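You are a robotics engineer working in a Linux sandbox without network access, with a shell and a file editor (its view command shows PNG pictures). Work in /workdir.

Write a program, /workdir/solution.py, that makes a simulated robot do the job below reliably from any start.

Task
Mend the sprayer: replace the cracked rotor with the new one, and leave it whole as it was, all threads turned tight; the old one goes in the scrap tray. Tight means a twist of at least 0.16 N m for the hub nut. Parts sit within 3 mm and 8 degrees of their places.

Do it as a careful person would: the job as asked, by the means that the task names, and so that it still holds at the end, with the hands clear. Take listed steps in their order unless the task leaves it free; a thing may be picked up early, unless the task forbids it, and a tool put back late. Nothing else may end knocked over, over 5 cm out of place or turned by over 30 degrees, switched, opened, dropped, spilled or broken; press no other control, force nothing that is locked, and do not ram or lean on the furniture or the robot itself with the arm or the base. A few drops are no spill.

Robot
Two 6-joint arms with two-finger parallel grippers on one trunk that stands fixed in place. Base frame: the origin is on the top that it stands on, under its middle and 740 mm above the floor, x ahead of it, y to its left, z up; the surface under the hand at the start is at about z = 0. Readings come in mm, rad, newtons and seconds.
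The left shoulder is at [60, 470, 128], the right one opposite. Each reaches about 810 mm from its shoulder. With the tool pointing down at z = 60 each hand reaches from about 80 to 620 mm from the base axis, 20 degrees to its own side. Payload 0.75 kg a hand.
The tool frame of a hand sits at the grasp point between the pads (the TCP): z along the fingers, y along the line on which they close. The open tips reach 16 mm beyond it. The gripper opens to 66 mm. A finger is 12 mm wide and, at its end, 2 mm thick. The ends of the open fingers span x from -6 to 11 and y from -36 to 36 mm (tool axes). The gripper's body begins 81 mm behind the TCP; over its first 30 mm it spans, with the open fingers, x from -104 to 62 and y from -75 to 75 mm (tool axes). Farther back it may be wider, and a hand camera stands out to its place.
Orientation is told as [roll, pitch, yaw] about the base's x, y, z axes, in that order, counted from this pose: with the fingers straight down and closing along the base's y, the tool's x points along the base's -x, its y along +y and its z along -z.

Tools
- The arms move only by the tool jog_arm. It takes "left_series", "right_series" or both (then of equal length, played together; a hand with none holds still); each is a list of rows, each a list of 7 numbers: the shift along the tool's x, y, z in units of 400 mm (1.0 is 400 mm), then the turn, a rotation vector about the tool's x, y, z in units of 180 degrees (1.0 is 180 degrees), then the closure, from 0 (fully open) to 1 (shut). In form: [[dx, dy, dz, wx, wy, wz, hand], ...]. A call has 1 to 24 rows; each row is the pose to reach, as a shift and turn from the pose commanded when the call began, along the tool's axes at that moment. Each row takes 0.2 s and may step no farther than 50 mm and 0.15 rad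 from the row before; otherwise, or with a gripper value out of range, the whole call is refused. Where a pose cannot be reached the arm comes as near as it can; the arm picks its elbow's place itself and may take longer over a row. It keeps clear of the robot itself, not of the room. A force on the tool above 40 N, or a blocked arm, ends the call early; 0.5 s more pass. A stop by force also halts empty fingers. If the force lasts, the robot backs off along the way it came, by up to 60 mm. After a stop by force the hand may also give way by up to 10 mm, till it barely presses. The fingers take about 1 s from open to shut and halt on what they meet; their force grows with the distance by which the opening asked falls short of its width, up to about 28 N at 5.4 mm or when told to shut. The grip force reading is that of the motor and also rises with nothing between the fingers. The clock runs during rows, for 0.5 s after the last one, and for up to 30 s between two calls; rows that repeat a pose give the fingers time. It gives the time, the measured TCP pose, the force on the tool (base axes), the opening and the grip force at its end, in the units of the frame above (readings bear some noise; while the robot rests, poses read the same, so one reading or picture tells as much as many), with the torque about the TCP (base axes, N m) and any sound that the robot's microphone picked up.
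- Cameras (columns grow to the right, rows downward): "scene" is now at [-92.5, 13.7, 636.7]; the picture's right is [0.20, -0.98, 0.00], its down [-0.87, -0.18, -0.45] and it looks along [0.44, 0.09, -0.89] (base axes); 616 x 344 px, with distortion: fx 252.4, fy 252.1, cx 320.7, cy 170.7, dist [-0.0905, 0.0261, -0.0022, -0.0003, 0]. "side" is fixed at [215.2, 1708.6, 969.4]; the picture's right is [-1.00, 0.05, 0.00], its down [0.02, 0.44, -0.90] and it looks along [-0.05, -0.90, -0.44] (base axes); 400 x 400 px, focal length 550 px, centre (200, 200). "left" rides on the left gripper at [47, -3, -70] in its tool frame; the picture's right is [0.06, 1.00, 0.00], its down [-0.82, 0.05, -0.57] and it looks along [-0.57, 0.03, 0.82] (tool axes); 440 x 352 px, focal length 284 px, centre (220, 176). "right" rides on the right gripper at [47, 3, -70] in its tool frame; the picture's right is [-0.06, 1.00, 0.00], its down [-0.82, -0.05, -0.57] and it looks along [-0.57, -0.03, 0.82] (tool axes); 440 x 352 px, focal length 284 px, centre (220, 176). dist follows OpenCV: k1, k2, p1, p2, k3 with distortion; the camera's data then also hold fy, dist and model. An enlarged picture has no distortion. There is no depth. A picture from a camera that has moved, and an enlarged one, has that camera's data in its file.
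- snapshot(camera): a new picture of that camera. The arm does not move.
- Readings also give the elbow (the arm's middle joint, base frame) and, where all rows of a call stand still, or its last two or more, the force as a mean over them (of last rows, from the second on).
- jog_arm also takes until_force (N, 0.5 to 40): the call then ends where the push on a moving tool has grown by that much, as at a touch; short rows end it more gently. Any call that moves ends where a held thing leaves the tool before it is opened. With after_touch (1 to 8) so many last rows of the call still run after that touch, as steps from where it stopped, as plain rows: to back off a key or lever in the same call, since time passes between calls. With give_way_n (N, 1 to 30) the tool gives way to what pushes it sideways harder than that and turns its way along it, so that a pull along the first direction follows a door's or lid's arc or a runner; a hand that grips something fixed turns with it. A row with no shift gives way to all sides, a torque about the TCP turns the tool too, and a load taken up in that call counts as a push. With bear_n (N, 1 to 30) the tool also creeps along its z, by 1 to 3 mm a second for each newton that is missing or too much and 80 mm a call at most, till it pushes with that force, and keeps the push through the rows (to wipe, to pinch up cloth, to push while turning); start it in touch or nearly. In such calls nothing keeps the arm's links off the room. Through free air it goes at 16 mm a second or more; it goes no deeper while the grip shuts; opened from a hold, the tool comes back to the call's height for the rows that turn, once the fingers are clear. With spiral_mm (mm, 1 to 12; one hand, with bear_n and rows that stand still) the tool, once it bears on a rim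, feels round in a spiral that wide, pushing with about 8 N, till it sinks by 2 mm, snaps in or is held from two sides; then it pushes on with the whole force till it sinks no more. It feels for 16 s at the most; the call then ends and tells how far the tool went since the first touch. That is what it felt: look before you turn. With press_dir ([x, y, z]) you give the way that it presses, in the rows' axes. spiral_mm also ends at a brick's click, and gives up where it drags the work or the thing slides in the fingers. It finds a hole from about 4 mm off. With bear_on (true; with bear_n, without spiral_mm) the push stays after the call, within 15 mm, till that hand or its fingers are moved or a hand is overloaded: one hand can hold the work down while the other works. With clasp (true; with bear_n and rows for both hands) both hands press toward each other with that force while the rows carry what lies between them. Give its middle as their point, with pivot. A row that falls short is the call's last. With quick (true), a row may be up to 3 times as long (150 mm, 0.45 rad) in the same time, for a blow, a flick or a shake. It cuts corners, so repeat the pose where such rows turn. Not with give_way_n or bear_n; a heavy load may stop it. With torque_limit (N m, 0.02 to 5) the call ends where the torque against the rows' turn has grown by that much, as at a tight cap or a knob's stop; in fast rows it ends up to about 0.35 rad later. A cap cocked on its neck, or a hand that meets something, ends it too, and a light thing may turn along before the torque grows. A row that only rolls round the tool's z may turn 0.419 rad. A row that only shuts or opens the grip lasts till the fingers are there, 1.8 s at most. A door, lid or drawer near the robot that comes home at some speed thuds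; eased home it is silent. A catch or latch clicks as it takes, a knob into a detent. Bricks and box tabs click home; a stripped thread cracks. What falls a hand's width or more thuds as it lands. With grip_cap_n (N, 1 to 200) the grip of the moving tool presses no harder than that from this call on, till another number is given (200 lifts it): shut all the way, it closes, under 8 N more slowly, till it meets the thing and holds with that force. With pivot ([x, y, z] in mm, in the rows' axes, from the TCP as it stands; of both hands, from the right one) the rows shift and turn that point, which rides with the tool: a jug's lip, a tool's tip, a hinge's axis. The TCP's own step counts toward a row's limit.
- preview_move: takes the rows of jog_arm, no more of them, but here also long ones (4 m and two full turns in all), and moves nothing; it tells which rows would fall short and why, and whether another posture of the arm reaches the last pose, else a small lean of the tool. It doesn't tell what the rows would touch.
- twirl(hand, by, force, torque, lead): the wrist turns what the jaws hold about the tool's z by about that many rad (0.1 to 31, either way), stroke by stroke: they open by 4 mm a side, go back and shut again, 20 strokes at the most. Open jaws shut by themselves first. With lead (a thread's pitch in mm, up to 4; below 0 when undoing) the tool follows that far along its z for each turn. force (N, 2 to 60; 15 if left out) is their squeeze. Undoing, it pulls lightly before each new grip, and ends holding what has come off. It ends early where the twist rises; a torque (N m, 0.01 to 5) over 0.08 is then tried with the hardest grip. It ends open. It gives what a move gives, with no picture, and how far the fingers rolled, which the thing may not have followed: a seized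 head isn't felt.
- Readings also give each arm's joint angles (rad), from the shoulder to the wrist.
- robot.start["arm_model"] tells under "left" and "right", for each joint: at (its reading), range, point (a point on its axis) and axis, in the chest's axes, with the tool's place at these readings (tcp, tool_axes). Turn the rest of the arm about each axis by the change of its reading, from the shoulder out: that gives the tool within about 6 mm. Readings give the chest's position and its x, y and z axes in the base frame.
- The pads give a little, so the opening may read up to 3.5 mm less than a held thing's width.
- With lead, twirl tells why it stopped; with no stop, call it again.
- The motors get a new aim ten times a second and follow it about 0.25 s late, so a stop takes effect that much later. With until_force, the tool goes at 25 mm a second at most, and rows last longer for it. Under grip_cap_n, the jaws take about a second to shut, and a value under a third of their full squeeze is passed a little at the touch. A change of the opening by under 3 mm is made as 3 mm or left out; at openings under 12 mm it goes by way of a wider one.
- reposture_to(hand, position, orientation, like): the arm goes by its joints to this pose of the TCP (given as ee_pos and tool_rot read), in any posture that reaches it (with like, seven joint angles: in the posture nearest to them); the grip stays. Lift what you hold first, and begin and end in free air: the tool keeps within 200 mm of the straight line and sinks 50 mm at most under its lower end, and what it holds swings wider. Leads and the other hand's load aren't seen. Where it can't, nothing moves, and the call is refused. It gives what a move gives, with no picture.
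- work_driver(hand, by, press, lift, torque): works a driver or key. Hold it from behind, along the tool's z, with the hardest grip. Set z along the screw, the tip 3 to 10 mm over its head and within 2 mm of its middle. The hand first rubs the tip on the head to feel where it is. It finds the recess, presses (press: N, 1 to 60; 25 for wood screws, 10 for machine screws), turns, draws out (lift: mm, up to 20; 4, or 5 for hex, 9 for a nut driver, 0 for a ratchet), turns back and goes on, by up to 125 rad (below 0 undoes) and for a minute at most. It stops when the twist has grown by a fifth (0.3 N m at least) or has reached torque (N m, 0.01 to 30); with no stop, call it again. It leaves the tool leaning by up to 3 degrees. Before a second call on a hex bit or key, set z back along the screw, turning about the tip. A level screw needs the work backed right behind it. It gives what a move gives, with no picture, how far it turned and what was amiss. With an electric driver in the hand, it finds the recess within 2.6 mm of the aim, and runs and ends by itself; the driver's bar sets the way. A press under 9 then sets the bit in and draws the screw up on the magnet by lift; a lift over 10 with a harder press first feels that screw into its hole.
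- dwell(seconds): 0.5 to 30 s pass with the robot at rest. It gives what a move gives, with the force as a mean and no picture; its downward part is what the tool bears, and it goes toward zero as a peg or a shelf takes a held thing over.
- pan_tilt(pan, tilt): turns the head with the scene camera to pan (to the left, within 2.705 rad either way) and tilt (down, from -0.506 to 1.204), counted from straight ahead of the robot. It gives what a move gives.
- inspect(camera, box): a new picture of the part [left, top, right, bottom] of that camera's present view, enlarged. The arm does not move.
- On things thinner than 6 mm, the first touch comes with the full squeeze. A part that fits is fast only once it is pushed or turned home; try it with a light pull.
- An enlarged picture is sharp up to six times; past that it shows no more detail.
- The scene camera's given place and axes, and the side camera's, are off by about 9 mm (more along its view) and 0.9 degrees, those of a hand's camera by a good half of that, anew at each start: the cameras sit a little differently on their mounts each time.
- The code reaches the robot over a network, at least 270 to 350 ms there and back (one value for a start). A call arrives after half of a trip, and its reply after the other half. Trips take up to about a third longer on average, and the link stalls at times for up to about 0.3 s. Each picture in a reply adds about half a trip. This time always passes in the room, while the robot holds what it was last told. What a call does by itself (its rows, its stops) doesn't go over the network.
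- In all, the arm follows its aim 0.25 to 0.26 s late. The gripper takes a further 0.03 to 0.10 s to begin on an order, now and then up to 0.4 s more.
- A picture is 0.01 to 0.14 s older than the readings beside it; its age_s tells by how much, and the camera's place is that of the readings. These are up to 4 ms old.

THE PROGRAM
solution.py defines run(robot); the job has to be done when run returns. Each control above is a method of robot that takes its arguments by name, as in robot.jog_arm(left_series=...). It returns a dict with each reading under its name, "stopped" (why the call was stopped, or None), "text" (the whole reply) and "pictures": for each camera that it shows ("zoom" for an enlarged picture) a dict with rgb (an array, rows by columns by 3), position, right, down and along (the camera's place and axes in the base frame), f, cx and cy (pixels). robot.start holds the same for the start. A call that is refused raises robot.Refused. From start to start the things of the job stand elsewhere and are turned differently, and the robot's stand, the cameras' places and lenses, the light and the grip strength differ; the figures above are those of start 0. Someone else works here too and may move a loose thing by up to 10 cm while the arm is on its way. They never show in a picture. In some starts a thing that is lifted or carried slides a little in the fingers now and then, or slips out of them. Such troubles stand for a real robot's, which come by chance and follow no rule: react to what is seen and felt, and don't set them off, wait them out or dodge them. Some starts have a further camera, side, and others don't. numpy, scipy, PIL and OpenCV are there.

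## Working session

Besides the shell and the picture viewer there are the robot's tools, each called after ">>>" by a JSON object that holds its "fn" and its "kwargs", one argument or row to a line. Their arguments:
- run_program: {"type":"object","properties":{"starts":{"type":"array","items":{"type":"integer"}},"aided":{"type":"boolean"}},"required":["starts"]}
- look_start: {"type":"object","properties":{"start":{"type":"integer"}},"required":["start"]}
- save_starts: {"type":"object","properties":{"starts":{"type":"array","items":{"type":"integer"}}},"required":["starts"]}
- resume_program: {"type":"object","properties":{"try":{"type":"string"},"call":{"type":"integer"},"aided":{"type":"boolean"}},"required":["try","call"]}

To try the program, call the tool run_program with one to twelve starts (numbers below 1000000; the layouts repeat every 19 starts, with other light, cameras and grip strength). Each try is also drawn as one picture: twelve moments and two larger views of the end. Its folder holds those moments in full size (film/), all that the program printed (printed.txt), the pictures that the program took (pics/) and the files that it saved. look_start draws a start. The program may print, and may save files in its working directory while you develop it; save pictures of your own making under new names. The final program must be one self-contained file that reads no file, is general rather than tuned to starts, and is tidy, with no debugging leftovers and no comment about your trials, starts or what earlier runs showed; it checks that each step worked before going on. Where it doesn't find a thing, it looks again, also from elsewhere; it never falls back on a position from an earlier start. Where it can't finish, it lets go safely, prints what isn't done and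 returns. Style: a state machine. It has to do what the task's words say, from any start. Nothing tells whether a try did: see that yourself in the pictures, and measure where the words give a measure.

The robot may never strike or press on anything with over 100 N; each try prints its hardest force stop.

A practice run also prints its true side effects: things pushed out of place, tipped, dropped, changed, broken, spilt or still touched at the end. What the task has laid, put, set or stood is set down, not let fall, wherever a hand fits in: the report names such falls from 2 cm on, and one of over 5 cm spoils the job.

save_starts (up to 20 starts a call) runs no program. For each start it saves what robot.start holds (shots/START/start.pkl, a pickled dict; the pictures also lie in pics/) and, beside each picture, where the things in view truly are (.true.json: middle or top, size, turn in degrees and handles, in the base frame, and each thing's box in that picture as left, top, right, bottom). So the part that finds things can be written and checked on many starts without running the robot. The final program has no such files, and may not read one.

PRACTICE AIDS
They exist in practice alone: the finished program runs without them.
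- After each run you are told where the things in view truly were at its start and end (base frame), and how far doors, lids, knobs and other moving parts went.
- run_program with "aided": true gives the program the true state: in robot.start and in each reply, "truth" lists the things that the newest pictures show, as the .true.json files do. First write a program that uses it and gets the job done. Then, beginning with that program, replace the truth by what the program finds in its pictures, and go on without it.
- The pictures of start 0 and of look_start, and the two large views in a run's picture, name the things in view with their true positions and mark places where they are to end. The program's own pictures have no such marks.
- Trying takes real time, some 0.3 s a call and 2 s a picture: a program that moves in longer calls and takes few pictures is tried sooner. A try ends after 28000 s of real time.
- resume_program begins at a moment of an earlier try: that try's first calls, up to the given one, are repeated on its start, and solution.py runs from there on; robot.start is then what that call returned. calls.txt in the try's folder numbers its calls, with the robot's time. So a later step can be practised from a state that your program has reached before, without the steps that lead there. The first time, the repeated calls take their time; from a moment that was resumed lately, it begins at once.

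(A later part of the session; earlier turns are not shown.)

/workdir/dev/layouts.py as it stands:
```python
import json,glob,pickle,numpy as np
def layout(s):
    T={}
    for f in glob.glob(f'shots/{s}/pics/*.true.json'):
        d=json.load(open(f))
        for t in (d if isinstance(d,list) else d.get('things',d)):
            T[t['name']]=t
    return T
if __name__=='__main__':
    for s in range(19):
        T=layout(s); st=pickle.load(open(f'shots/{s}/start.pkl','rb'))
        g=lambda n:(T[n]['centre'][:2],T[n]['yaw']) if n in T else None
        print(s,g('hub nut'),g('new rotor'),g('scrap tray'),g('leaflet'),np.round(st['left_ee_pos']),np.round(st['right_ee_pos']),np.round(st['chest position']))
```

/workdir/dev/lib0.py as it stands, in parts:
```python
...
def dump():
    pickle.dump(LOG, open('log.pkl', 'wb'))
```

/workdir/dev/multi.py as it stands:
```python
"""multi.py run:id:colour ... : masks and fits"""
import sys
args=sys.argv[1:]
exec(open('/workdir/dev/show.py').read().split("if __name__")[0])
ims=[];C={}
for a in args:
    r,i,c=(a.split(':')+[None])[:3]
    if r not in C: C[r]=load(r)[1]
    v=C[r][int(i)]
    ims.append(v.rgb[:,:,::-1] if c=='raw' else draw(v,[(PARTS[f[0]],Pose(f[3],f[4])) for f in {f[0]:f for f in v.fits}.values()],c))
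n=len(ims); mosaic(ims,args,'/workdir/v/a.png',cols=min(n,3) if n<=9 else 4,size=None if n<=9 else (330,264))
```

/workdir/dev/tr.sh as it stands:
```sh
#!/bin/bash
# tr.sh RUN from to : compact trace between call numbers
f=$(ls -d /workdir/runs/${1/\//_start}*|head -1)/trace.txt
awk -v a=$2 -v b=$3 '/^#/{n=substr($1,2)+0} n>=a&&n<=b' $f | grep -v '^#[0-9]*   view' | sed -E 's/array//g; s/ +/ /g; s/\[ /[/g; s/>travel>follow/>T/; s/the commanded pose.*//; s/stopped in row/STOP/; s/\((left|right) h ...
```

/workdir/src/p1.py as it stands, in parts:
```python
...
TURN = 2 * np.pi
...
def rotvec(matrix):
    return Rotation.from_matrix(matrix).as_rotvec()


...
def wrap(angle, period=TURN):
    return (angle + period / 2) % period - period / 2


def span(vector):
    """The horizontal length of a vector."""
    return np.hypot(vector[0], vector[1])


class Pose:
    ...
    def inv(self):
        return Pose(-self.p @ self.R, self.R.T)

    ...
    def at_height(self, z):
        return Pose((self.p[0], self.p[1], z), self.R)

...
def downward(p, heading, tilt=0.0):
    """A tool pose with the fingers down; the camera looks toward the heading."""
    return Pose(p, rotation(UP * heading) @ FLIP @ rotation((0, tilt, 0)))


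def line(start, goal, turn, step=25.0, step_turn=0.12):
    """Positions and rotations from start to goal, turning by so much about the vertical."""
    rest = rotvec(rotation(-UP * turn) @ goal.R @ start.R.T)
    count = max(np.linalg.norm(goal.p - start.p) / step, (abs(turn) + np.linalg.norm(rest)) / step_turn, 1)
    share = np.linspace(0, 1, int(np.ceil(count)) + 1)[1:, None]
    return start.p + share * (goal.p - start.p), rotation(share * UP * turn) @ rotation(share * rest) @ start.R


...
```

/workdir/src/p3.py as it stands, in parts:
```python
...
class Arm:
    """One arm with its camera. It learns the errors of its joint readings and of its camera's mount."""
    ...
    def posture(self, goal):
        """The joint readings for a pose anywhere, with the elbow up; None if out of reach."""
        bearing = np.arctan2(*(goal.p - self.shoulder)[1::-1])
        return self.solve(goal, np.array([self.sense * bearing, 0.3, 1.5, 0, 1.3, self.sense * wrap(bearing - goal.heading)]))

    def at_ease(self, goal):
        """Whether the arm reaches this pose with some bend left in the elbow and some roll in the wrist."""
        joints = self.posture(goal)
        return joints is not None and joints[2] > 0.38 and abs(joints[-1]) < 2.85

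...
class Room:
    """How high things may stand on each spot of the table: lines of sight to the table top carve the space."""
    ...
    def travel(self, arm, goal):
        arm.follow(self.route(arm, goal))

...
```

```bash
cd /workdir && grep -n "out of reach" runs/017_start*/trace.txt | cut -c1-420 | head; echo; dev/tr.sh 017/28 118 150 200 | grep -v "disc v"
```

```text
runs/017_start20/trace.txt:466:#354 597s l check n5  | [394.9  47.5 206.2] h-90 t(0.3 0.3) f[-1.3  1.5 -0.1] mz-0.04 o66.0 q7 -0.70  ['left hand out of reach, approached as far as the arm can: row 5 (row 5: the arm is stretched; short by 8.0 mm and 0.0 rad)']
runs/017_start26/trace.txt:246:#188 337s l fit_new_rotor>fit_on_spindle>take>approach>toward n4 until | [178.  336.3  41. ] h-174 t(0.0 0.0) f[-0.4  0.3  2.2] mz0.05 o65.8 q7 -2.20  ["left hand out of reach, approached as far as the arm can: row 2 (row 2: the arm would meet the robot's body; short by 4.0 mm and 0.0 rad)"]
runs/017_start26/trace.txt:247:#189 338s l fit_new_rotor>fit_on_spindle>take>approach>settle>toward n2  | [177.9 336.4  40.9] h-174 t(0.0 0.0) f[ 0.5 -0.2  1.9] mz0.01 o65.8 q7 -2.20  ["left hand out of reach, approached as far as the arm can: row 1 (row 1: the arm would meet the robot's body; short by 7.0 mm and 0.0 rad)"]
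runs/017_start26/trace.txt:248:#190 339s l fit_new_rotor>fit_on_spindle>take>approach>settle>toward n2  | [177.9 336.5  40.8] h-174 t(0.0 0.0) f[0.3 0.4 2.3] mz0.02 o65.8 q7 -2.20  ["left hand out of reach, approached as far as the arm can: row 1 (row 1: the arm would meet the robot's body; short by 7.0 mm and 0.0 rad)"]
runs/017_start26/trace.txt:249:#191 340s l fit_new_rotor>fit_on_spindle>take>approach>settle>toward n2  | [177.8 336.6  40.6] h-174 t(-0.1 0.1) f[0.7 1.2 1.6] mz0.02 o65.8 q7 -2.20  ["left hand out of reach, approached as far as the arm can: row 1 (row 1: the arm would meet the robot's body; short by 7.0 mm and 0.0 rad)"]
runs/017_start26/trace.txt:250:#192 341s l fit_new_rotor>fit_on_spindle>take>approach>settle>toward n2  | [177.8 336.4  40.2] h-174 t(0.0 0.0) f[ 0.6 -0.2  2. ] mz0.00 o65.8 q7 -2.20  ["left hand out of reach, approached as far as the arm can: row 1 (row 1: the arm would meet the robot's body; short by 7.0 mm and 0.0 rad)"]
runs/017_start26/trace.txt:251:#193 342s l fit_new_rotor>fit_on_spindle>take>approach>settle>toward n2  | [177.7 336.5  40.1] h-174 t(-0.1 0.0) f[0.7 0.2 2. ] mz0.03 o65.8 q7 -2.20  ["left hand out of reach, approached as far as the arm can: row 1 (row 1: the arm would meet the robot's body; short by 7.0 mm and 0.0 rad)"]
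runs/017_start26/trace.txt:252:#194 343s l fit_new_rotor>fit_on_spindle>take>approach>settle>toward n2  | [177.6 336.6  40. ] h-174 t(-0.1 0.0) f[0.8 0.  1.7] mz0.01 o65.8 q7 -2.20  ["left hand out of reach, approached as far as the arm can: row 1 (row 1: the arm would meet the robot's body; short by 7.0 mm and 0.0 rad)"]
runs/017_start26/trace.txt:255:#196 345s l fit_new_rotor>fit_on_spindle>take>approach>settle>toward n2  | [177.5 336.8  39.8] h-174 t(-0.1 0.0) f[-0.2  0.5  1.7] mz0.02 o65.8 q7 -2.20  ["left hand out of reach, approached as far as the arm can: row 1 (row 1: the arm would meet the robot's body; short by 7.0 mm and 0.0 rad)"]
runs/017_start26/trace.txt:256:#197 346s l fit_new_rotor>fit_on_spindle>take>approach>settle>toward n2  | [177.5 336.9  39.7] h-174 t(-0.1 -0.0) f[0.  0.3 1.6] mz0.03 o65.8 q7 -2.20  ["left hand out of reach, approached as far as the arm can: row 1 (row 1: the arm would meet the robot's body; short by 6.0 mm and 0.0 rad)"]

#118 216s l park_ring>settle>toward n1 | [408.5 44.1 118. ] h-90 t(0.3 -0.2) f[6.3 -8. 1. ] mz0.00 o65.9 q7 -0.68
#119 218s l park_ring>close_on>grip n2 | [408.6 44.6 118.1] h-90 t(0.3 -0.2) f[7.3 -7.3 0.5] mz0.03 o40.7 q7 -0.68
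#120 220s l park_ring>lift>toward n5 | [408.4 44. 144.9] h-90 t(0.4 -0.6) f[-3.1 3.8 -3. ] mz-0.02 o40.7 q7 -0.68
#121 222s l park_ring>lift>toward n3 | [408.8 43.8 163.4] h-90 t(0.5 -0.7) f[-5.9 7.4 -2.6] mz0.01 o40.7 q7 -0.68
 fit v31 thrust ring [408.5 47.3 141.6] h-90 t(0.3 0.2) edged 0.77 fill 0.95 spill 0.00 play 0.2 hold [3.1 0. 21.6] TRUE [399.0, 50.0, 147.0] y-90.0 t1
#123 225s l park_ring>park>T n9 | [243.8 157.7 119.2] h-90 t(0.1 -0.4) f[1.9 -4.3 0.3] mz0.00 o40.7 q7 -0.53 
#124 226s l park_ring>park>T n2 | [244.3 156.8 94.6] h-90 t(0.7 -1.3) f[0.3 -0.5 1.7] mz-0.02 o40.7 q7 -0.53 
#125 229s l park_ring>set_down>toward n5 until | [238.5 160.5 51.4] h-90 t(0.5 -1.0) f[1.2 -1.2 1.2] mz0.04 o40.7 q7 -0.51
 fit v32 thrust ring [238.5 163.2 29.8] h-90 t(0.5 -0.3) edged 0.93 fill 0.91 spill 0.00 play 0.1 hold [3.1 -0.1 21.6] TRUE [230.0, 164.0, 35.0] y-90.0 t1
#127 231s l park_ring>set_down>toward n5 until | [239.1 158.1 30.7] h-90 t(0.1 -0.7) f[0.5 -0.2 1. ] mz-0.01 o40.7 q7 -0.52
#128 232s l park_ring>touch_down>toward n4 until | [239.5 158.6 23. ] h-90 t(-0.2 -0.3) f[-0.3 1.5 0.7] mz0.03 o40.7 q7 -0.52
#129 235s l park_ring>touch_down>press n8 bear_,press | [239.7 158.4 21.8] h-90 t(-0.2 -0.3) f[-1.1 1. 2. ] mz0.00 o40.7 q7 -0.52
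#130 236s l park_ring>release>grip n2 | [239.6 158.4 21.8] h-90 t(-0.2 -0.3) f[-0.4 1. 1.5] mz-0.01 o65.9 q7 -0.53
#131 239s l park_ring>park>set_down n7 | [239.1 158.6 76.9] h-90 t(-1.1 0.9) f[0.6 -0.4 -2.6] mz-0.03 o65.9 q7 -0.53 
 fit v33 thrust ring [239.6 160.8 -0.2] h-90 t(-0.0 -0.0) edged 0.95 fill 0.91 spill 0.02 play 0.2 TRUE [231.0, 162.0, 6.0] y-90.0 t0
#133 243s l scrap_old_rotor>withdraw>T n13 | [220.5 339.3 324.5] h-90 t(-0.0 16.3) f[-0.4 0.2 -2. ] mz-0.06 o65.9 q7 -0.79 
#134 246s r scrap_old_rotor>find>T n12 | [484.4 -304.1 240.2] h90 t(0.5 22.6) f[-5.6 -3. -3. ] mz0.00 o65.9 q7 -1.07 
 fit v34 scrap tray [476. -296.8 -6.4] h6 t(-0.2 0.2) edged 0.92 fill 1.00 spill 0.01 play 0.7 TRUE [469.0, -293.0, 18.0] y5.0 t0
#136 248s r scrap_old_rotor>release>grip n2 | [484.9 -304.2 240.7] h90 t(0.4 22.7) f[-5.5 -3. -3.1] mz0.06 o65.9 q7 -1.07
#137 252s r scrap_old_rotor>approach>T n15 | [409. 45.2 147.6] h90 t(-0.6 -21.9) f[2.7 3.2 0.8] mz0.02 o65.9 q7 -0.58
 fit v35 cracked rotor [408.5 47.5 74.9] h-90 t(-0.0 0.3) edged 0.87 fill 0.98 spill 0.01 play 0.4 TRUE [399.0, 50.0, 86.0] y-90.0 t0
#139 254s r scrap_old_rotor>approach>toward n4 until | [407.7 47.6 112.8] h90 t(0.7 -22.0) f[5.5 6.8 0.1] mz0.01 o65.9 q7 -0.61
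#140 255s r scrap_old_rotor>settle>toward n1 | [408.5 47.9 113.1] h90 t(0.7 -22.3) f[2.5 3.9 -1.6] mz-0.06 o65.9 q7 -0.61
#141 257s r scrap_old_rotor>settle>toward n1 | [409.5 47.3 120.6] h90 t(0.2 -23.0) f[7. 8.7 0.6] mz0.04 o65.9 q7 -0.61
 fit v36 cracked rotor [408.6 48.1 74.4] h-90 t(0.4 0.4) edged 0.76 fill 0.97 spill 0.01 play 0.3 TRUE [399.0, 50.0, 86.0] y-90.0 t0
#143 259s r scrap_old_rotor>approach>toward n4 until | [409.2 46. 98.8] h90 t(-0.1 -22.9) f[5.8 7.3 -0.3] mz0.04 o65.9 q7 -0.64
#144 260s r scrap_old_rotor>settle>toward n1 | [408.5 47.4 99.3] h90 t(-0.3 -23.0) f[5.5 6.6 0.7] mz0.01 o65.9 q7 -0.64
#145 261s r scrap_old_rotor>settle>toward n1 | [408.7 47.9 98.9] h90 t(-0.3 -23.1) f[4.7 7.2 1.5] mz0.02 o65.9 q7 -0.64
#146 262s r scrap_old_rotor>settle>toward n1 | [407.8 47.3 99.9] h90 t(-0.2 -23.0) f[-1.9 -3.1 -1.8] mz-0.04 o65.9 q7 -0.64
#147 263s r scrap_old_rotor>settle>toward n1 | [408.1 48.3 100.3] h90 t(-0.3 -23.4) f[1.6 3.1 1.2] mz0.06 o65.9 q7 -0.64
#148 264s r scrap_old_rotor>settle>toward n1 | [407.5 48.4 100.5] h90 t(-0.1 -23.3) f[-2.2 -4. 0.1] mz-0.05 o65.9 q7 -0.64
#149 266s r scrap_old_rotor>settle>toward n1 | [407.8 48.4 99.2] h91 t(-0.2 -23.3) f[-4.8 -5.1 -1.3] mz-0.03 o65.9 q7 -0.64
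 fit v37 cracked rotor [408.6 47.6 74.7] h-90 t(-0.1 0.5) edged 0.75 fill 0.96 spill 0.00 play 0.3 TRUE [399.0, 50.0, 86.0] y-90.0 t0
```

```bash
cd /workdir && grep -E "hub nut.*hold" runs/017_start24/trace.txt | cut -c1-200; grep -E "cracked.*hold" runs/017_start24/trace.txt runs/017_start33/trace.txt | cut -c1-230; python dev/layouts.py | cut -c1-150
```

```text
      fit v25 hub nut [285.2  46.  134.9] h64 t(0.5 -1.6) edged 0.78 fill 0.98 spill 0.05 play 0.2 hold [ 2.5  1.  28.2] TRUE [295.0, 50.0, 149.0] y124.0 t2
      fit v26 hub nut [292.3 238.6  29.5] h-115 t(0.1 -0.2) edged 0.97 fill 0.95 spill 0.00 play 0.2 hold [ 1.9  0.1 28.8] TRUE [299.0, 242.0, 42.0] y-55.0 t1
      fit v63 hub nut [288.2 238.6  37. ] h-117 t(-0.2 -0.3) edged 0.91 fill 0.94 spill 0.00 play 0.2 hold [ 0.2  0.6 36.6] TRUE [296.0, 243.0, 50.0] y-56.0 t1
      fit v64 hub nut [291.6  47.6 146.3] h64 t(-0.5 0.9) edged 0.75 fill 0.98 spill 0.23 play 0.2 hold [ 0.6  1.5 36.3] TRUE [301.0, 52.0, 160.0] y124.0 t1
      fit v65 hub nut [288.9  45.3 130.2] h63 t(-0.2 -0.6) edged 0.84 fill 0.98 spill 0.18 play 0.2 hold [ 0.5  1.8 37.1] TRUE [298.0, 50.0, 144.0] y124.0 t0
      fit v66 hub nut [288.1  46.6 126.5] h63 t(-0.1 -0.7) edged 0.83 fill 0.98 spill 0.16 play 0.2 hold [ 0.6  1.6 36.6] TRUE [298.0, 51.0, 140.0] y124.0 t0
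      fit v67 hub nut [288.5  45.7 118.1] h63 t(-0.3 -0.4) edged 0.82 fill 0.99 spill 0.12 play 0.2 hold [ 0.3  0.9 36.9] TRUE [298.0, 50.0, 132.0] y123.0 t0
runs/017_start24/trace.txt:      fit v38 cracked rotor [290.2  47.  133.3] h-91 t(0.2 0.0) edged 0.69 fill 0.98 spill 0.03 play 0.1 hold [ 1.2  0.4 18.7] TRUE [300.0, 51.0, 144.0] y-90.0 t0
runs/017_start24/trace.txt:      fit v39 cracked rotor [ 317.4 -242.1   70.7] h-180 t(-1.5 5.2) edged 0.96 fill 0.94 spill 0.00 play 0.1 hold [11.3  1.3 19.6] TRUE [325.0, -241.0, 83.0] y-179.0 t6
runs/017_start24/trace.txt:      fit v40 cracked rotor [ 302.  -244.    35.2] h-167 t(-0.9 1.1) edged 0.96 fill 0.95 spill 0.00 play 0.1 hold [11.   1.  20.1] TRUE [310.0, -243.0, 47.0] y-166.0 t2
runs/017_start33/trace.txt:      fit v38 cracked rotor [300.8  56.2 135.5] h-90 t(0.0 -0.1) edged 0.64 fill 0.98 spill 0.06 play 0.1 hold [ 1.7  2.1 20.7] TRUE [299.0, 52.0, 146.0] y-90.0 t0
runs/017_start33/trace.txt:      fit v39 cracked rotor [ 314.9 -234.5   79.3] h-19 t(-2.9 18.3) edged 0.43 fill 0.93 spill 0.25 play 0.1 hold [15.   1.5 21.2] TRUE [316.0, -241.0, 88.0] y-25.0 t19
runs/017_start33/trace.txt:      fit v39 cracked rotor [ 315.  -234.8   78.8] h-24 t(-4.5 17.7) edged 0.88 fill 0.98 spill 0.00 play 0.1 hold [14.8  1.3 21.7] TRUE [316.0, -241.0, 88.0] y-25.0 t19
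runs/017_start33/trace.txt:      fit v40 cracked rotor [ 318.2 -236.1   23.5] h-6 t(-0.9 1.2) edged 0.86 fill 0.97 spill 0.00 play 0.1 hold [15.   0.5 22.1] TRUE [315.0, -242.0, 35.0] y-5.0 t2
0 ([198.0, 50.0], -90.0) ([204.0, 319.0], 64.0) ([185.0, -268.0], -11.0) ([430.0, 59.0], -90.0) [324. 264. 287.] [278. -80. 286.] [ -0.   0. 128.]
1 ([398.0, 50.0], -90.0) ([378.0, 343.0], 57.0) ([330.0, -260.0], 22.0) ([675.0, 41.0], -78.0) [305. 179. 312.] [284. -54. 285.] [ -0.  -0. 128.]
2 ([198.0, 50.0], -90.0) ([131.0, 286.0], -11.0) ([189.0, -195.0], -15.0) ([495.0, -53.0], -88.0) [352. 315. 287.] [ 301. -470.  325.] [ -0.  -0. 128.
3 ([298.0, 50.0], -90.0) ([271.0, 228.0], 3.0) ([289.0, -256.0], 15.0) ([563.0, 152.0], -95.0) [317. 157. 287.] [278. -78. 286.] [ -0.   0. 128.]
4 ([198.0, 50.0], -90.0) ([68.0, 253.0], 53.0) ([119.0, -221.0], 1.0) ([509.0, 124.0], -94.0) [300. 188. 308.] [282. -60. 285.] [  0.  -0. 128.]
5 ([298.0, 50.0], -90.0) ([225.0, 367.0], 66.0) ([318.0, -241.0], 14.0) ([599.0, 161.0], -94.0) [290. 202. 316.] [285. -46. 285.] [  0.  -0. 128.]
6 ([298.0, 50.0], -90.0) ([264.0, 307.0], -119.0) ([329.0, -302.0], 8.0) ([520.0, 156.0], -81.0) [309. 172. 287.] [ 270. -101.  286.] [ -0.   0. 128.]
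7 ([248.0, 50.0], -90.0) ([180.0, 338.0], -174.0) ([187.0, -236.0], -5.0) ([563.0, 66.0], -88.0) [288. 206. 286.] [286. -40. 287.] [ -0.  -0. 128.]
8 ([398.0, 50.0], -90.0) ([253.0, 338.0], -107.0) ([511.0, -235.0], 1.0) ([658.0, 121.0], -88.0) [289. 203. 287.] [273. -93. 286.] [  0.  -0. 128.]
9 ([398.0, 50.0], -90.0) ([389.0, 226.0], 169.0) ([469.0, -293.0], 5.0) None [272.  97. 286.] [ 270. -101.  286.] [  0.  -0. 128.]
10 ([198.0, 0.0], -90.0) ([46.0, 274.0], -136.0) ([186.0, -228.0], 6.0) ([458.0, 115.0], -101.0) [301. 185. 286.] [ 269. -105.  286.] [ -0.  -0. 128.]
11 ([198.0, 50.0], -90.0) ([203.0, 313.0], 20.0) ([59.0, -233.0], -7.0) ([508.0, 56.0], -92.0) [290. 202. 287.] [282. -57. 285.] [  0.  -0. 128.]
12 ([148.0, 50.0], -90.0) ([237.0, 333.0], -157.0) ([126.0, -237.0], 10.0) ([436.0, -37.0], -88.0) [390. 381. 287.] [286. -39. 285.] [ -0.   0. 128.]
13 ([298.0, 50.0], -90.0) ([241.0, 342.0], -156.0) ([199.0, -280.0], -9.0) ([566.0, 73.0], -102.0) [309. 171. 286.] [275. -88. 286.] [ -0.   0. 128.]
14 ([298.0, 50.0], -90.0) ([249.0, 336.0], 103.0) ([313.0, -238.0], -6.0) ([622.0, 38.0], -89.0) [286. 208. 314.] [283. -59. 285.] [ -0.   0. 128.]
15 ([298.0, 50.0], -90.0) ([294.0, 335.0], 102.0) ([219.0, -228.0], 14.0) ([557.0, 55.0], -103.0) [299. 190. 312.] [284. -51. 285.] [ -0.  -0. 128.]
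16 ([198.0, 50.0], -90.0) ([88.0, 242.0], 25.0) ([83.0, -260.0], -20.0) ([481.0, 93.0], -92.0) [290. 203. 287.] [ 271. -100.  286.] [  0.   0. 128.]
17 ([398.0, 50.0], -90.0) ([403.0, 285.0], 160.0) ([360.0, -307.0], 10.0) None [267. 110. 286.] [271. -99. 286.] [ -0.   0. 128.]
18 ([198.0, 50.0], -90.0) ([35.0, 282.0], -16.0) ([179.0, -273.0], 0.0) ([455.0, 46.0], -74.0) [287. 207. 287.] [282. -64. 285.] [ -0.  -0. 128.]
```

```bash
cd /workdir && grep -E "cracked.*hold" runs/017_start28/trace.txt runs/017_start36/trace.txt | cut -c15-230; dev/tr.sh 017/28 150 175 200 | grep -v "disc v"; python dev/multi.py 017/28:38:yellow 017/28:39:yellow 017/28:40:yellow 017/33:39:yellow 017/36:39:yellow 017/36:40:yellow
```

```text
28/trace.txt:      fit v38 cracked rotor [409.9  49.  132.4] h-90 t(0.5 0.3) edged 0.81 fill 0.97 spill 0.03 play 0.2 hold [ 8.2 -0.  21.4] TRUE [401.0, 51.0, 144.0] y-90.0 t0
28/trace.txt:      fit v39 cracked rotor [ 486.5 -293.2   76.6] h-170 t(0.0 11.5) edged 0.36 fill 0.71 spill 0.30 play 0.2 hold [-0.6 -1.3 24.4] TRUE [476.0, -289.0, 87.0] y169.0 t11
28/trace.txt:      fit v39 cracked rotor [ 486.4 -293.2   76.6] h-170 t(0.1 11.5) edged 0.35 fill 0.71 spill 0.30 play 0.2 hold [-0.6 -1.3 24.4] TRUE [476.0, -289.0, 87.0] y169.0 t11
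28/trace.txt:      fit v39 cracked rotor [ 482.1 -292.2   66.1] h-170 t(-1.1 0.5) edged 0.10 fill 0.75 spill 0.57 play 0.7 hold [ 7.5 -0.1 32.4] TRUE [476.0, -289.0, 87.0] y169.0 t11
28/trace.txt:      fit v40 cracked rotor [ 485.7 -296.5   30.2] h-170 t(1.1 10.2) edged 0.37 fill 0.70 spill 0.30 play 0.2 hold [-0.5 -1.2 24.6] TRUE [475.0, -293.0, 42.0] y170.0 t10
28/trace.txt:      fit v40 cracked rotor [ 479.9 -294.9   24.3] h-167 t(-0.1 1.1) edged 0.10 fill 0.71 spill 0.50 play 0.6 hold [ 6.9  1.  27.9] TRUE [475.0, -293.0, 42.0] y170.0 t10
28/trace.txt:      fit v40 cracked rotor [ 480.9 -295.5   17.6] h-169 t(-0.2 -0.6) edged 0.09 fill 0.74 spill 0.58 play 0.6 hold [ 8.6  0.3 34.4] TRUE [475.0, -293.0, 42.0] y170.0 t10
36/trace.txt:      fit v38 cracked rotor [393.4  55.7 133.7] h-90 t(0.5 0.5) edged 0.71 fill 0.94 spill 0.01 play 0.3 hold [ 7.2 -0.1 19.2] TRUE [398.0, 51.0, 145.0] y-89.0 t0
36/trace.txt:      fit v39 cracked rotor [ 357.  -310.5   79.8] h-179 t(-1.7 7.3) edged 0.19 fill 0.75 spill 0.42 play 0.8 hold [ 3.4 -7.2 18.5] TRUE [361.0, -306.0, 88.0] y173.0 t6
36/trace.txt:      fit v39 cracked rotor [ 368.9 -306.6   71.1] h177 t(-2.8 15.0) edged 0.22 fill 0.85 spill 0.46 play 0.4 hold [-4.5 -5.5 31.3] TRUE [361.0, -306.0, 88.0] y173.0 t6
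36/trace.txt:      fit v39 cracked rotor [ 355.9 -305.1   65.5] h-176 t(-1.0 4.3) edged 0.18 fill 0.81 spill 0.64 play 0.3 hold [ 9.3 -2.  31.6] TRUE [361.0, -306.0, 88.0] y173.0 t6
36/trace.txt:      fit v41 cracked rotor [ 363.4 -310.3   79.8] h-178 t(-0.2 7.2) edged 0.18 fill 0.74 spill 0.42 play 1.0 hold [ 3.2 -6.8 18.8] TRUE [368.0, -306.0, 88.0] y174.0 t5
36/trace.txt:      fit v41 cracked rotor [ 364.1 -306.3   67. ] h-179 t(0.1 6.3) edged 0.14 fill 0.80 spill 0.64 play 0.9 hold [ 6.8 -3.  31.2] TRUE [368.0, -306.0, 88.0] y174.0 t5
36/trace.txt:      fit v41 cracked rotor [ 365.8 -303.8   62.3] h-176 t(0.2 4.4) edged 0.19 fill 0.82 spill 0.65 play 0.3 hold [ 6.6 -0.7 36.3] TRUE [368.0, -306.0, 88.0] y174.0 t5
36/trace.txt:      fit v43 cracked rotor [ 367.3 -308.9   82.3] h-178 t(-0.3 9.3) edged 0.17 fill 0.73 spill 0.41 play 0.7 hold [ 2.1 -6.3 20.3] TRUE [370.0, -306.0, 91.0] y174.0 t5
36/trace.txt:      fit v43 cracked rotor [ 363.1 -305.8   71. ] h-176 t(0.4 4.4) edged 0.18 fill 0.77 spill 0.63 play 0.3 hold [ 9.8 -2.6 29.3] TRUE [370.0, -306.0, 91.0] y174.0 t5
36/trace.txt:      fit v43 cracked rotor [ 364.2 -303.3   68.3] h-173 t(0.6 2.4) edged 0.18 fill 0.77 spill 0.63 play 0.3 hold [ 9.4 -0.3 32.4] TRUE [370.0, -306.0, 91.0] y174.0 t5
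36/trace.txt:      fit v45 cracked rotor [ 367.4 -307.1   81.2] h-179 t(-0.8 9.1) edged 0.21 fill 0.75 spill 0.41 play 0.3 hold [ 0.8 -6.3 21.2] TRUE [369.0, -304.0, 90.0] y173.0 t5
36/trace.txt:      fit v45 cracked rotor [ 372.9 -302.6   65.5] h174 t(-1.6 13.6) edged 0.24 fill 0.87 spill 0.57 play 0.3 hold [ 1.1 -2.9 38.1] TRUE [369.0, -304.0, 90.0] y173.0 t5
36/trace.txt:      fit v45 cracked rotor [ 363.2 -301.3   69.7] h-171 t(-0.2 -0.6) edged 0.17 fill 0.77 spill 0.61 play 0.8 hold [ 8.2  0.1 30.7] TRUE [369.0, -304.0, 90.0] y173.0 t5
36/trace.txt:      fit v47 cracked rotor [ 360.9 -307.7   79.7] h-179 t(-0.2 8.3) edged 0.16 fill 0.77 spill 0.48 play 0.8 hold [ 8.2 -5.8 21.3] TRUE [369.0, -304.0, 92.0] y173.0 t5
36/trace.txt:      fit v47 cracked rotor [ 368.2 -304.9   70.2] h176 t(-0.6 11.5) edged 0.20 fill 0.84 spill 0.57 play 0.3 hold [ 4.8 -4.2 33. ] TRUE [369.0, -304.0, 92.0] y173.0 t5
36/trace.txt:      fit v47 cracked rotor [ 363.9 -303.2   69.2] h-176 t(0.4 3.6) edged 0.17 fill 0.81 spill 0.64 play 0.3 hold [ 8.8 -1.9 32.3] TRUE [369.0, -304.0, 92.0] y173.0 t5
36/trace.txt:      fit v49 cracked rotor [ 366.3 -309.5   83.4] h-179 t(-0.3 8.3) edged 0.17 fill 0.74 spill 0.41 play 0.8 hold [ 3.5 -7.2 19.1] TRUE [371.0, -305.0, 91.0] y173.0 t5
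36/trace.txt:      fit v49 cracked rotor [ 376.9 -303.3   64.9] h174 t(-2.2 14.5) edged 0.29 fill 0.88 spill 0.59 play 0.4 hold [ 0.1 -2.8 40.6] TRUE [371.0, -305.0, 91.0] y173.0 t5
36/trace.txt:      fit v49 cracked rotor [ 365.8 -304.4   68.6] h-176 t(0.4 3.7) edged 0.17 fill 0.80 spill 0.64 play 0.3 hold [ 8.9 -2.1 33. ] TRUE [371.0, -305.0, 91.0] y173.0 t5
36/trace.txt:      fit v51 cracked rotor [ 367.5 -307.9   77.2] h-176 t(0.3 6.0) edged 0.18 fill 0.73 spill 0.41 play 0.5 hold [ 4.6 -6.3 24.7] TRUE [373.0, -304.0, 84.0] y175.0 t4
36/trace.txt:      fit v51 cracked rotor [ 368.2 -307.5   76.4] h-176 t(-0.0 6.8) edged 0.17 fill 0.73 spill 0.42 play 0.5 hold [ 4.2 -5.9 25.7] TRUE [373.0, -304.0, 84.0] y175.0 t4
36/trace.txt:      fit v51 cracked rotor [ 368.5 -307.3   76.1] h-176 t(-0.1 7.5) edged 0.20 fill 0.73 spill 0.42 play 0.4 hold [ 4.  -5.8 26. ] TRUE [373.0, -304.0, 84.0] y175.0 t4
36/trace.txt:      fit v53 cracked rotor [ 370.4 -300.8   70. ] h175 t(0.2 4.0) edged 0.95 fill 0.93 spill 0.00 play 0.3 hold [ 1.7 -0.6 33. ] TRUE [374.0, -303.0, 79.0] y175.0 t4
36/trace.txt:      fit v54 cracked rotor [ 361.1 -301.2   40.5] h-171 t(-0.7 1.5) edged 0.90 fill 0.93 spill 0.00 play 0.3 hold [ 1.3  0.  33.5] TRUE [365.0, -303.0, 50.0] y-170.0 t2
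 fit v37 cracked rotor [408.6 47.6 74.7] h-90 t(-0.1 0.5) edged 0.75 fill 0.96 spill 0.00 play 0.3 TRUE [399.0, 50.0, 86.0] y-90.0 t0
#151 267s r scrap_old_rotor>settle>toward n1 | [407.6 48.1 97.7] h91 t(-0.1 -23.3) f[1.7 2.7 2.7] mz0.05 o65.9 q7 -0.64
#152 269s r scrap_old_rotor>close_on>grip n2 | [408.2 48.2 97.1] h90 t(-0.1 -23.1) f[1.1 0.4 3.9] mz0.04 o51.1 q7 -0.64
#153 271s r scrap_old_rotor>lift>toward n4 | [407.9 47.5 113.5] h91 t(0.2 -22.9) f[-5.2 -6. -2.7] mz-0.04 o51.1 q7 -0.63
#154 273s r scrap_old_rotor>lift>toward n5 | [410.3 47.4 134.9] h90 t(0.0 -22.8) f[-6.2 -7.3 -2.5] mz-0.03 o51.1 q7 -0.60
#155 274s r scrap_old_rotor>lift>toward n5 | [410.3 48.1 155.3] h90 t(-0.1 -23.2) f[-6. -7.3 -3.4] mz-0.03 o51.1 q7 -0.58
 fit v38 cracked rotor [409.9 49. 132.4] h-90 t(0.5 0.3) edged 0.81 fill 0.97 spill 0.03 play 0.2 hold [8.2 -0. 21.4] TRUE [401.0, 51.0, 144.0] y-90.0 t0
#157 279s r scrap_old_rotor>T n15 | [475.6 -296.7 147.1] h90 t(0.5 -23.4) f[5.6 1.6 -1.9] mz-0.04 o49.6 q7 -1.38 
#158 282s r scrap_old_rotor>T n13 | [476.1 -293.4 98.7] h5 t(1.2 -23.5) f[0.9 -0.2 0.8] mz-0.03 o49.6 q7 0.56 
 fit v39 cracked rotor [486.5 -293.2 76.6] h-170 t(0.0 11.5) edged 0.36 fill 0.71 spill 0.30 play 0.2 hold [-0.6 -1.3 24.4] TRUE [476.0, -289.0, 87.0] y169.0 t11
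 fit v39 cracked rotor [486.4 -293.2 76.6] h-170 t(0.1 11.5) edged 0.35 fill 0.71 spill 0.30 play 0.2 hold [-0.6 -1.3 24.4] TRUE [476.0, -289.0, 87.0] y169.0 t11
 fit v39 cracked rotor [482.1 -292.2 66.1] h-170 t(-1.1 0.5) edged 0.10 fill 0.75 spill 0.57 play 0.7 hold [7.5 -0.1 32.4] TRUE [476.0, -289.0, 87.0] y169.0 t11
 fit v39 scrap tray [480.2 -298.1 -3. ] h5 t(-0.1 -0.5) edged 0.67 fill 0.77 spill 0.14 play 1.6 TRUE [469.0, -293.0, 18.0] y5.0 t0
#160 287s r scrap_old_rotor>set_down>toward n5 until | [475.8 -296.5 52.7] h6 t(0.3 -22.5) f[0.7 0.4 1. ] mz-0.06 o49.6 q7 0.59 
 fit v40 cracked rotor [485.7 -296.5 30.2] h-170 t(1.1 10.2) edged 0.37 fill 0.70 spill 0.30 play 0.2 hold [-0.5 -1.2 24.6] TRUE [475.0, -293.0, 42.0] y170.0 t10
 fit v40 cracked rotor [479.9 -294.9 24.3] h-167 t(-0.1 1.1) edged 0.10 fill 0.71 spill 0.50 play 0.6 hold [6.9 1. 27.9] TRUE [475.0, -293.0, 42.0] y170.0 t10
 fit v40 cracked rotor [480.9 -295.5 17.6] h-169 t(-0.2 -0.6) edged 0.09 fill 0.74 spill 0.58 play 0.6 hold [8.6 0.3 34.4] TRUE [475.0, -293.0, 42.0] y170.0 t10
#162 290s r scrap_old_rotor>set_down>toward n4 until | [479.6 -297.9 35. ] h5 t(0.2 -22.7) f[0.6 1.6 2.2] mz-0.10 o49.6 q7 0.62 
#163 292s r scrap_old_rotor>touch_down>toward n4 until | [479.5 -298.5 27.3] h6 t(0.3 -23.1) f[0.7 0. 1.9] mz-0.08 o49.6 q7 0.63
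#164 294s r scrap_old_rotor>touch_down>press n8 bear_,press | [479.5 -298.6 27. ] h6 t(0.3 -23.1) f[-0.4 0.4 5. ] mz-0.08 o49.6 q7 0.63
#165 296s r scrap_old_rotor>release>grip n2 | [479.4 -298.7 26.8] h6 t(0.2 -23.1) f[-0.4 -0.3 1.1] mz-0.03 o65.9 q7 0.63
#166 298s r scrap_old_rotor>set_down n7 | [477.6 -303.8 77.8] h6 t(-0.6 -21.4) f[0.3 0.9 -3. ] mz0.04 o65.9 q7 0.55 
 fit v41 cracked rotor [486.4 -299.1 3.9] h170 t(0.2 0.6) edged 0.91 fill 0.97 spill 0.00 play 0.3 TRUE [479.0, -295.0, 15.0] y170.0 t0
#168 303s r scrap_old_rotor>withdraw>T n18 | [219. -340.5 326.1] h90 t(-1.3 17.0) f[0.9 -0.6 -2.5] mz0.04 o65.9 q7 -0.69 
#169 304s l fit_new_rotor>release>grip n2 | [220.5 340.8 328.1] h-90 t(0.5 16.0) f[0.5 0.3 0.7] mz-0.01 o65.9 q7 -0.79
#170 308s l fit_new_rotor>approach>T n14 | [397.6 224.1 160.4] h-11 t(0.1 0.9) f[-3. 2.5 -1.8] mz0.03 o65.9 q7 0.43
#171 310s l fit_new_rotor>approach>T n3 | [400.5 222.1 90.3] h-11 t(-0.4 -0.0) f[1.2 -0.2 1.8] mz0.02 o65.9 q7 0.45
 fit v42 new rotor [397.9 224.2 0.5] h169 t(0.2 0.1) edged 0.97 fill 0.98 spill 0.00 play 0.2 TRUE [389.0, 226.0, 11.0] y169.0 t0
#173 313s l fit_new_rotor>approach>toward n7 until | [400.2 224. 49. ] h-11 t(-0.0 -0.2) f[1.6 -1.6 1.3] mz0.00 o65.9 q7 0.44
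 fit v43 new rotor [397.9 224.4 0.7] h169 t(0.2 0.2) edged 0.98 fill 0.98 spill 0.00 play 0.2 TRUE [389.0, 226.0, 11.0] y169.0 t0
#175 315s l fit_new_rotor>approach>toward n5 until | [400.9 225.7 24.6] h-11 t(0.0 -0.0) f[0.2 -1. 1.6] mz-0.01 o65.9 q7 0.44
```

View /workdir/v/a.png

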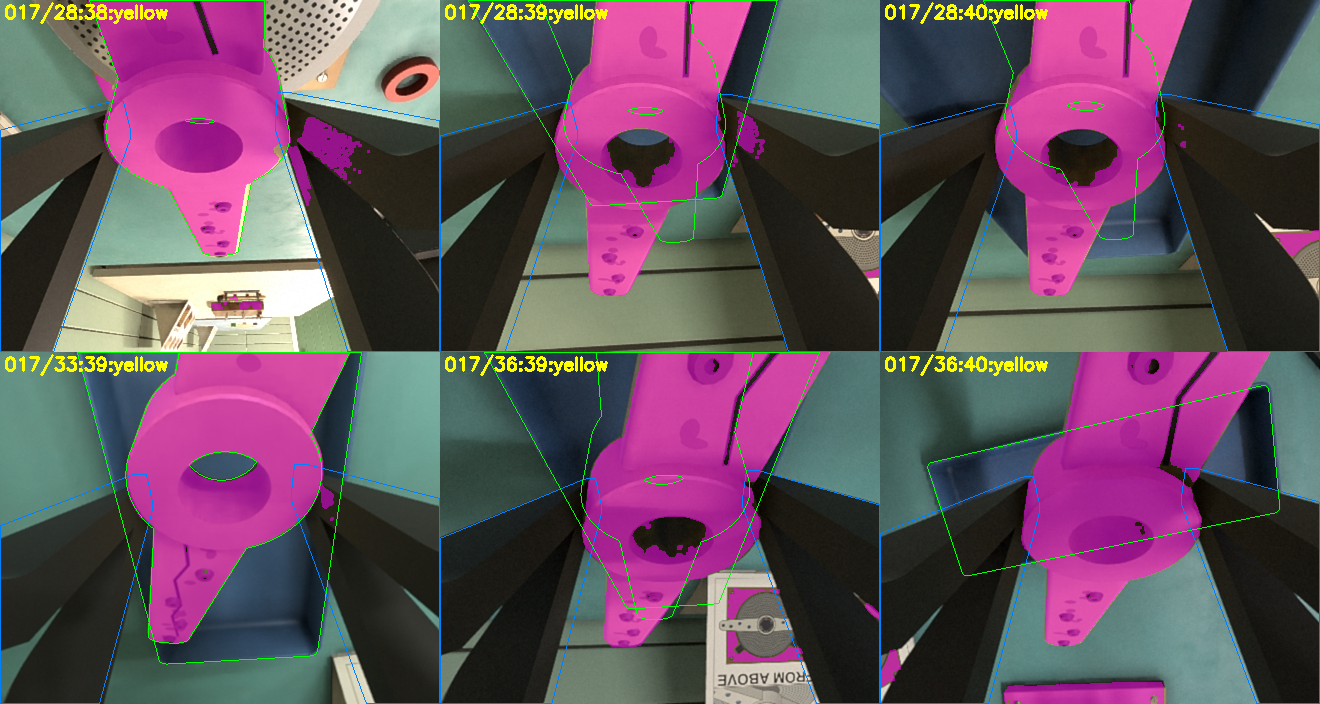

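```bash
cd /workdir && n=$(grep -n "fit v63 hub" runs/017_start24/trace.txt | head -1 | cut -d: -f1); sed -n "$((n-22)),$((n+3))p" runs/017_start24/trace.txt | grep -v "view " | sed -E 's/ +/ /g' | cut -c1-190; for s in 24 33 20 27 19 21 25 26 30 32; do echo == $s; grep -E "scrap_old_rotor>(take>lift>toward|travel>follow)" runs/017_start$s/trace.txt | sed -E 's/ +/ /g' | sed -n 3,4p | cut -c1-150; done
```

```text
 disc v59 (array([0.2, 0.1, 0. ]), array([0. , 0. , 0.1]))
 fit v59 thrust ring [289.3 45.1 96.3] h-90 t(0.1 0.1) edged 0.92 fill 0.90 spill 0.01 play 0.2 TRUE [299.0, 50.0, 103.0] y-90.0 t0
#250 426s l start_nut>take>release>grip n2 | [287.7 44.5 140.6] h-90 t(0.1 -0.2) f[ 1.8 -3.2 -1.3] mz-0.01 o65.6 q7 -0.53 
#251 427s l start_nut>take>approach>travel>follow n1 | [287.5 44.9 158.6] h-90 t(-0.0 -0.0) f[ 1.2 -0.5 -1.4] mz0.00 o65.6 q7 -0.53 
#252 430s l start_nut>take>approach>travel>follow n8 | [290. 238. 164.] h-90 t(0.1 -0.9) f[ 2.7 -2.6 1.4] mz-0.01 o65.6 q7 -0.83 
#253 431s l start_nut>take>approach>travel>follow n3 | [291.4 237.1 103.3] h-90 t(0.8 -1.7) f[ 0.4 -0.7 2.8] mz-0.02 o65.6 q7 -0.84 
 fit v60 hub nut [289.3 238.2 0. ] h-115 t(-0.1 -0.1) edged 0.86 fill 0.93 spill 0.00 play 0.3 TRUE [297.0, 242.0, 14.0] y-55.0 t0
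#255 434s l start_nut>take>approach>toward n9 until | [291.3 237.2 49.3] h-90 t(0.1 -0.3) f[-0.2 -0.8 2.8] mz0.01 o65.6 q7 -0.82 
#256 436s l start_nut>take>approach>settle>toward n1 | [291.4 238.1 47.8] h-90 t(0.2 0.2) f[-0.1 0.3 1.4] mz-0.05 o65.6 q7 -0.82 
#257 436s l start_nut>take>approach>settle>toward n1 | [289.9 238. 47.2] h-90 t(0.1 0.2) f[ 0.6 -0.5 0.8] mz0.01 o65.6 q7 -0.81 
 fit v61 hub nut [289.9 238.4 0.2] h-115 t(-0.2 -0.0) edged 0.91 fill 0.90 spill 0.00 play 0.2 TRUE [297.0, 242.0, 14.0] y-55.0 t0
#259 439s l start_nut>take>approach>toward n4 until | [289.4 238.2 28.5] h-90 t(-0.1 0.2) f[-0.2 -0.6 0.9] mz-0.07 o65.6 q7 -0.81 
#260 440s l start_nut>take>approach>settle>toward n1 | [289.4 238.1 25.4] h-90 t(0.1 0.1) f[0.2 0.4 1.7] mz-0.02 o65.6 q7 -0.81 
 fit v62 hub nut [289.9 238.1 0.2] h-116 t(-0.3 0.1) edged 0.84 fill 0.90 spill 0.00 play 0.1 TRUE [297.0, 242.0, 14.0] y-55.0 t0
#262 442s l start_nut>take>close_on>grip n2 | [289.1 237.8 25. ] h-90 t(-0.1 -0.0) f[-1.2 -0.3 11.9] mz0.01 o37.2 q7 -0.82 
#263 444s l start_nut>take>lift>toward n4 | [285.6 241.3 34.9] h-90 t(-1.0 0.9) f[ 0.3 0. -3.6] mz-0.01 o37.2 q7 -0.82 
#264 446s l start_nut>take>lift>toward n5 | [288.2 238.8 54.4] h-90 t(-0.3 -0.0) f[ 1.8 -0.7 -2.5] mz-0.02 o37.2 q7 -0.83 
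#265 448s l start_nut>take>lift>toward n5 | [287.8 238.5 73.6] h-90 t(-0.3 -0.2) f[ 1. 0.3 -3.3] mz-0.05 o38.0 q7 -0.83 
 fit v63 hub nut [288.2 238.6 37. ] h-117 t(-0.2 -0.3) edged 0.91 fill 0.94 spill 0.00 play 0.2 hold [ 0.2 0.6 36.6] TRUE [296.0, 243.0, 50.0] y-56.0 t1
#267 450s l start_nut>insert>travel>follow n4 | [288. 238.3 158.1] h-90 t(-0.4 -0.3) f[ 0.6 -1. -2.7] mz0.00 o37.2 q7 -0.83 
#268 455s l start_nut>insert>travel>follow n22 | [290. 83.7 179.1] h56 t(-1.1 -0.1) f[-1.8 4. -2.6] mz-0.03 o37.2 q7 1.98 
#269 457s l start_nut>insert>travel>follow n5 | [290.6 48. 182.3] h90 t(-1.0 0.5) f[-3. 5.3 -1.9] mz-0.04 o37.2 q7 2.60 
== 24
#161 284s r scrap_old_rotor>take>lift>toward n5 | [289.1 42.9 151.8] h-90 t(-0.2 5.6) f[-4.6 -8. -3.4] mz0.01 o51.2 q7 2.70 
#163 288s r scrap_old_rotor>travel>follow n12 | [ 305.9 -245.3 148.8] h-91 t(-0.7 5.6) f[ 4.2 2.2 -0.4] mz0.04 o49.6 q7 2.23 
== 33
#167 299s r scrap_old_rotor>take>lift>toward n2 | [298. 51.3 156. ] h-90 t(0.1 6.1) f[-0.5 -2.1 -1.2] mz0.01 o51.1 q7 2.65 
#169 303s r scrap_old_rotor>travel>follow n12 | [ 332.3 -238.5 152.5] h-90 t(-0.4 5.6) f[ 4.1 1.6 -0.2] mz0.04 o49.7 q7 2.15 
== 20
#158 278s r scrap_old_rotor>take>lift>toward n5 | [393.4 45.7 149. ] h90 t(-0.2 -22.9) f[-3.9 -4.9 -1.9] mz0.00 o51.1 q7 -0.62 
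#159 279s r scrap_old_rotor>take>lift>toward n2 | [392. 45.9 160.8] h90 t(-0.3 -22.9) f[-5. -7.3 -2.9] mz-0.04 o51.1 q7 -0.62 
== 27
#164 291s r scrap_old_rotor>take>lift>toward n4 | [398.8 44.5 154. ] h90 t(0.3 -22.5) f[-5.4 -6.5 -2.6] mz-0.01 o51.1 q7 -0.56 
#166 295s r scrap_old_rotor>travel>follow n13 | [ 507.6 -240.2 143.3] h89 t(1.5 -22.4) f[ 6. 1.7 -1.3] mz-0.05 o51.1 q7 -1.22 
== 19
#160 290s r scrap_old_rotor>take>lift>toward n5 | [204.6 51.8 157.6] h90 t(-0.1 -0.4) f[-2. -7.5 -2.8] mz0.00 o51.2 q7 -0.32 
#162 294s r scrap_old_rotor>travel>follow n11 | [ 199.1 -198.5 156.9] h90 t(0.1 0.1) f[1.5 3.2 0. ] mz-0.01 o51.2 q7 -0.52 
== 21
#155 271s r scrap_old_rotor>take>lift>toward n4 | [202.9 51.4 166.1] h90 t(-0.2 -0.9) f[-1.9 -7.7 -3.6] mz-0.01 o51.2 q7 -0.30 
#157 276s r scrap_old_rotor>travel>follow n12 | [ 198.9 -194.3 156.9] h165 t(0.4 0.0) f[ 2.2 3.7 -0.6] mz-0.02 o51.2 q7 -1.80 
== 25
#168 295s r scrap_old_rotor>take>lift>toward n4 | [305.7 45.9 164.1] h-90 t(0.3 6.5) f[-4. -8.4 -4. ] mz-0.04 o51.1 q7 2.71 
#170 300s r scrap_old_rotor>travel>follow n15 | [ 332.8 -302.4 161.5] h-91 t(-0.2 6.7) f[ 2.9 1.8 -0.2] mz-0.01 o51.1 q7 2.04 
== 26
#165 293s r scrap_old_rotor>take>lift>toward n5 | [251.2 47.5 153.4] h-90 t(0.1 0.2) f[-3.3 -7.4 -3.6] mz-0.04 o51.2 q7 2.81 
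#167 297s r scrap_old_rotor>travel>follow n12 | [ 198.8 -236.6 153.4] h-90 t(0.0 0.3) f[1.9 2.7 0. ] mz0.00 o51.2 q7 2.62 
== 30
#153 276s r scrap_old_rotor>take>lift>toward n5 | [199.2 49.8 146.3] h89 t(-0.1 0.0) f[-1.5 -3.6 -2.5] mz0.05 o51.1 q7 -0.21 
#154 278s r scrap_old_rotor>take>lift>toward n3 | [199.2 50.6 162.7] h89 t(-0.2 -0.4) f[-2. -6.7 -2.6] mz-0.03 o51.1 q7 -0.21 
== 32
#155 284s r scrap_old_rotor>take>lift>toward n5 | [299.2 44.7 155.7] h90 t(-0.1 -5.7) f[-3.6 -8.4 -3.3] mz0.00 o51.2 q7 -0.38 
#157 288s r scrap_old_rotor>travel>follow n13 | [ 205.7 -251.9 155.8] h90 t(-0.1 -6.1) f[ 0.8 3.8 -1.8] mz0.02 o51.2 q7 -0.58 
```

```bash
cd /workdir && cat src/p1.py src/p2.py src/p3.py > solution.py && cat >> solution.py <<'EOF'

import pickle
def run(robot):
    arm = Arm(robot, 'left'); room = Room()
    room.travel(arm, downward((250, 280, 250), -np.pi/2))
    out = []
    for x in (20, 70, 120, 170, 220, 270):
        for y in (250, 290, 330, 370):
            s = ''
            for h in np.arange(8) * TURN / 8:
                goal = downward((x, y, 18), h)
                if not arm.at_ease(goal): s += '-'; continue
                end = arm.posture(goal); swing, *_, roll = end - arm.joints
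                shortest = wrap(h - arm.pose.heading)
                turn = shortest + TURN * np.round((arm.sense * (swing - roll) - shortest) / TURN)
                P, R = line(arm.pose, goal.at_height(200), turn, 100, 0.5)
                poses = [Pose(p, r) for p, r in zip(P, R)] + [goal.at_height(z) for z in (140, 80, 50, 18)]
                rows = []
                for pose in poses:
                    st = arm.pose.inv() @ pose
                    rows.append([float(v) for v in (*st.p / 400, *rotvec(st.R) / np.pi, 0)])
                try:
                    t = robot.preview_move(left_series=rows)['text']
                except robot.Refused as e:
                    t = 'REFUSED ' + str(e)
                out.append((x, y, h, len(rows), t))
                s += '.' if 'every row is in reach' in t else 'B' if 'body' in t else 'R' if 'REFUSED' in t else 'x'
            print(x, y, int(span(np.array([x, y]) - arm.shoulder[:2])), s)
    pickle.dump(out, open('prev.pkl', 'wb'))
EOF
```

```text
(no output)
```

>>> {"fn": "run_program", "kwargs": {
  "starts": [0],
  "aided": true
}}

```text
start 0: the program ran to its end; ended at 61 s after 176 calls; force stops 0; side effects: none; picture: runs/019_start0/film.png
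truly, at the start (base frame, mm): new rotor middle [204.0, 319.0, 11.0], turned 64.0 degrees; thrust ring middle [198.0, 50.0, 103.0], turned -90.0 degrees; hub nut middle [198.0, 50.0, 123.0], turned -90.0 degrees; cracked rotor middle [198.0, 50.0, 86.0], turned -90.0 degrees; wash scrap tray top [185.0, -268.0, 4.0], turned -11.0 degrees; leaflet middle [430.0, 59.0, 133.0], turned -90.0 degrees; scrap tray middle [185.0, -268.0, 18.0], turned -11.0 degrees
truly, at the end (base frame, mm): new rotor middle [204.0, 319.0, 11.0], turned 64.0 degrees; thrust ring middle [198.0, 50.0, 103.0], turned -90.0 degrees; hub nut middle [198.0, 50.0, 123.0], turned -90.0 degrees; cracked rotor middle [198.0, 50.0, 86.0], turned -90.0 degrees; wash scrap tray top [185.0, -268.0, 4.0], turned -11.0 degrees; leaflet middle [430.0, 59.0, 133.0], turned -90.0 degrees; scrap tray middle [185.0, -268.0, 18.0], turned -11.0 degrees
20 250 223 ..-.....
20 290 184 ..-.....
20 330 145 BB-BBB.B
20 370 107 BBxBBBBB
70 250 220 ..-.....
70 290 180 ..-.....
70 330 140 BB-BBB.B
70 370 100 BB-BBBBB
120 250 228 ..-.....
120 290 189 ........
120 330 152 BB..BB.B
120 370 116 BBB-BBBB
170 250 246 ........
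170 290 211 ...-....
170 330 178 B..-B...
170 370 148 BBB-BBB.
220 250 272 ...-....
220 290 241 ...-....
220 330 212 ...-....
220 370 188 ...-....
270 250 304 ...-....
270 290 276 ...-....
270 330 252 ...-....
270 370 232 ...x....
```

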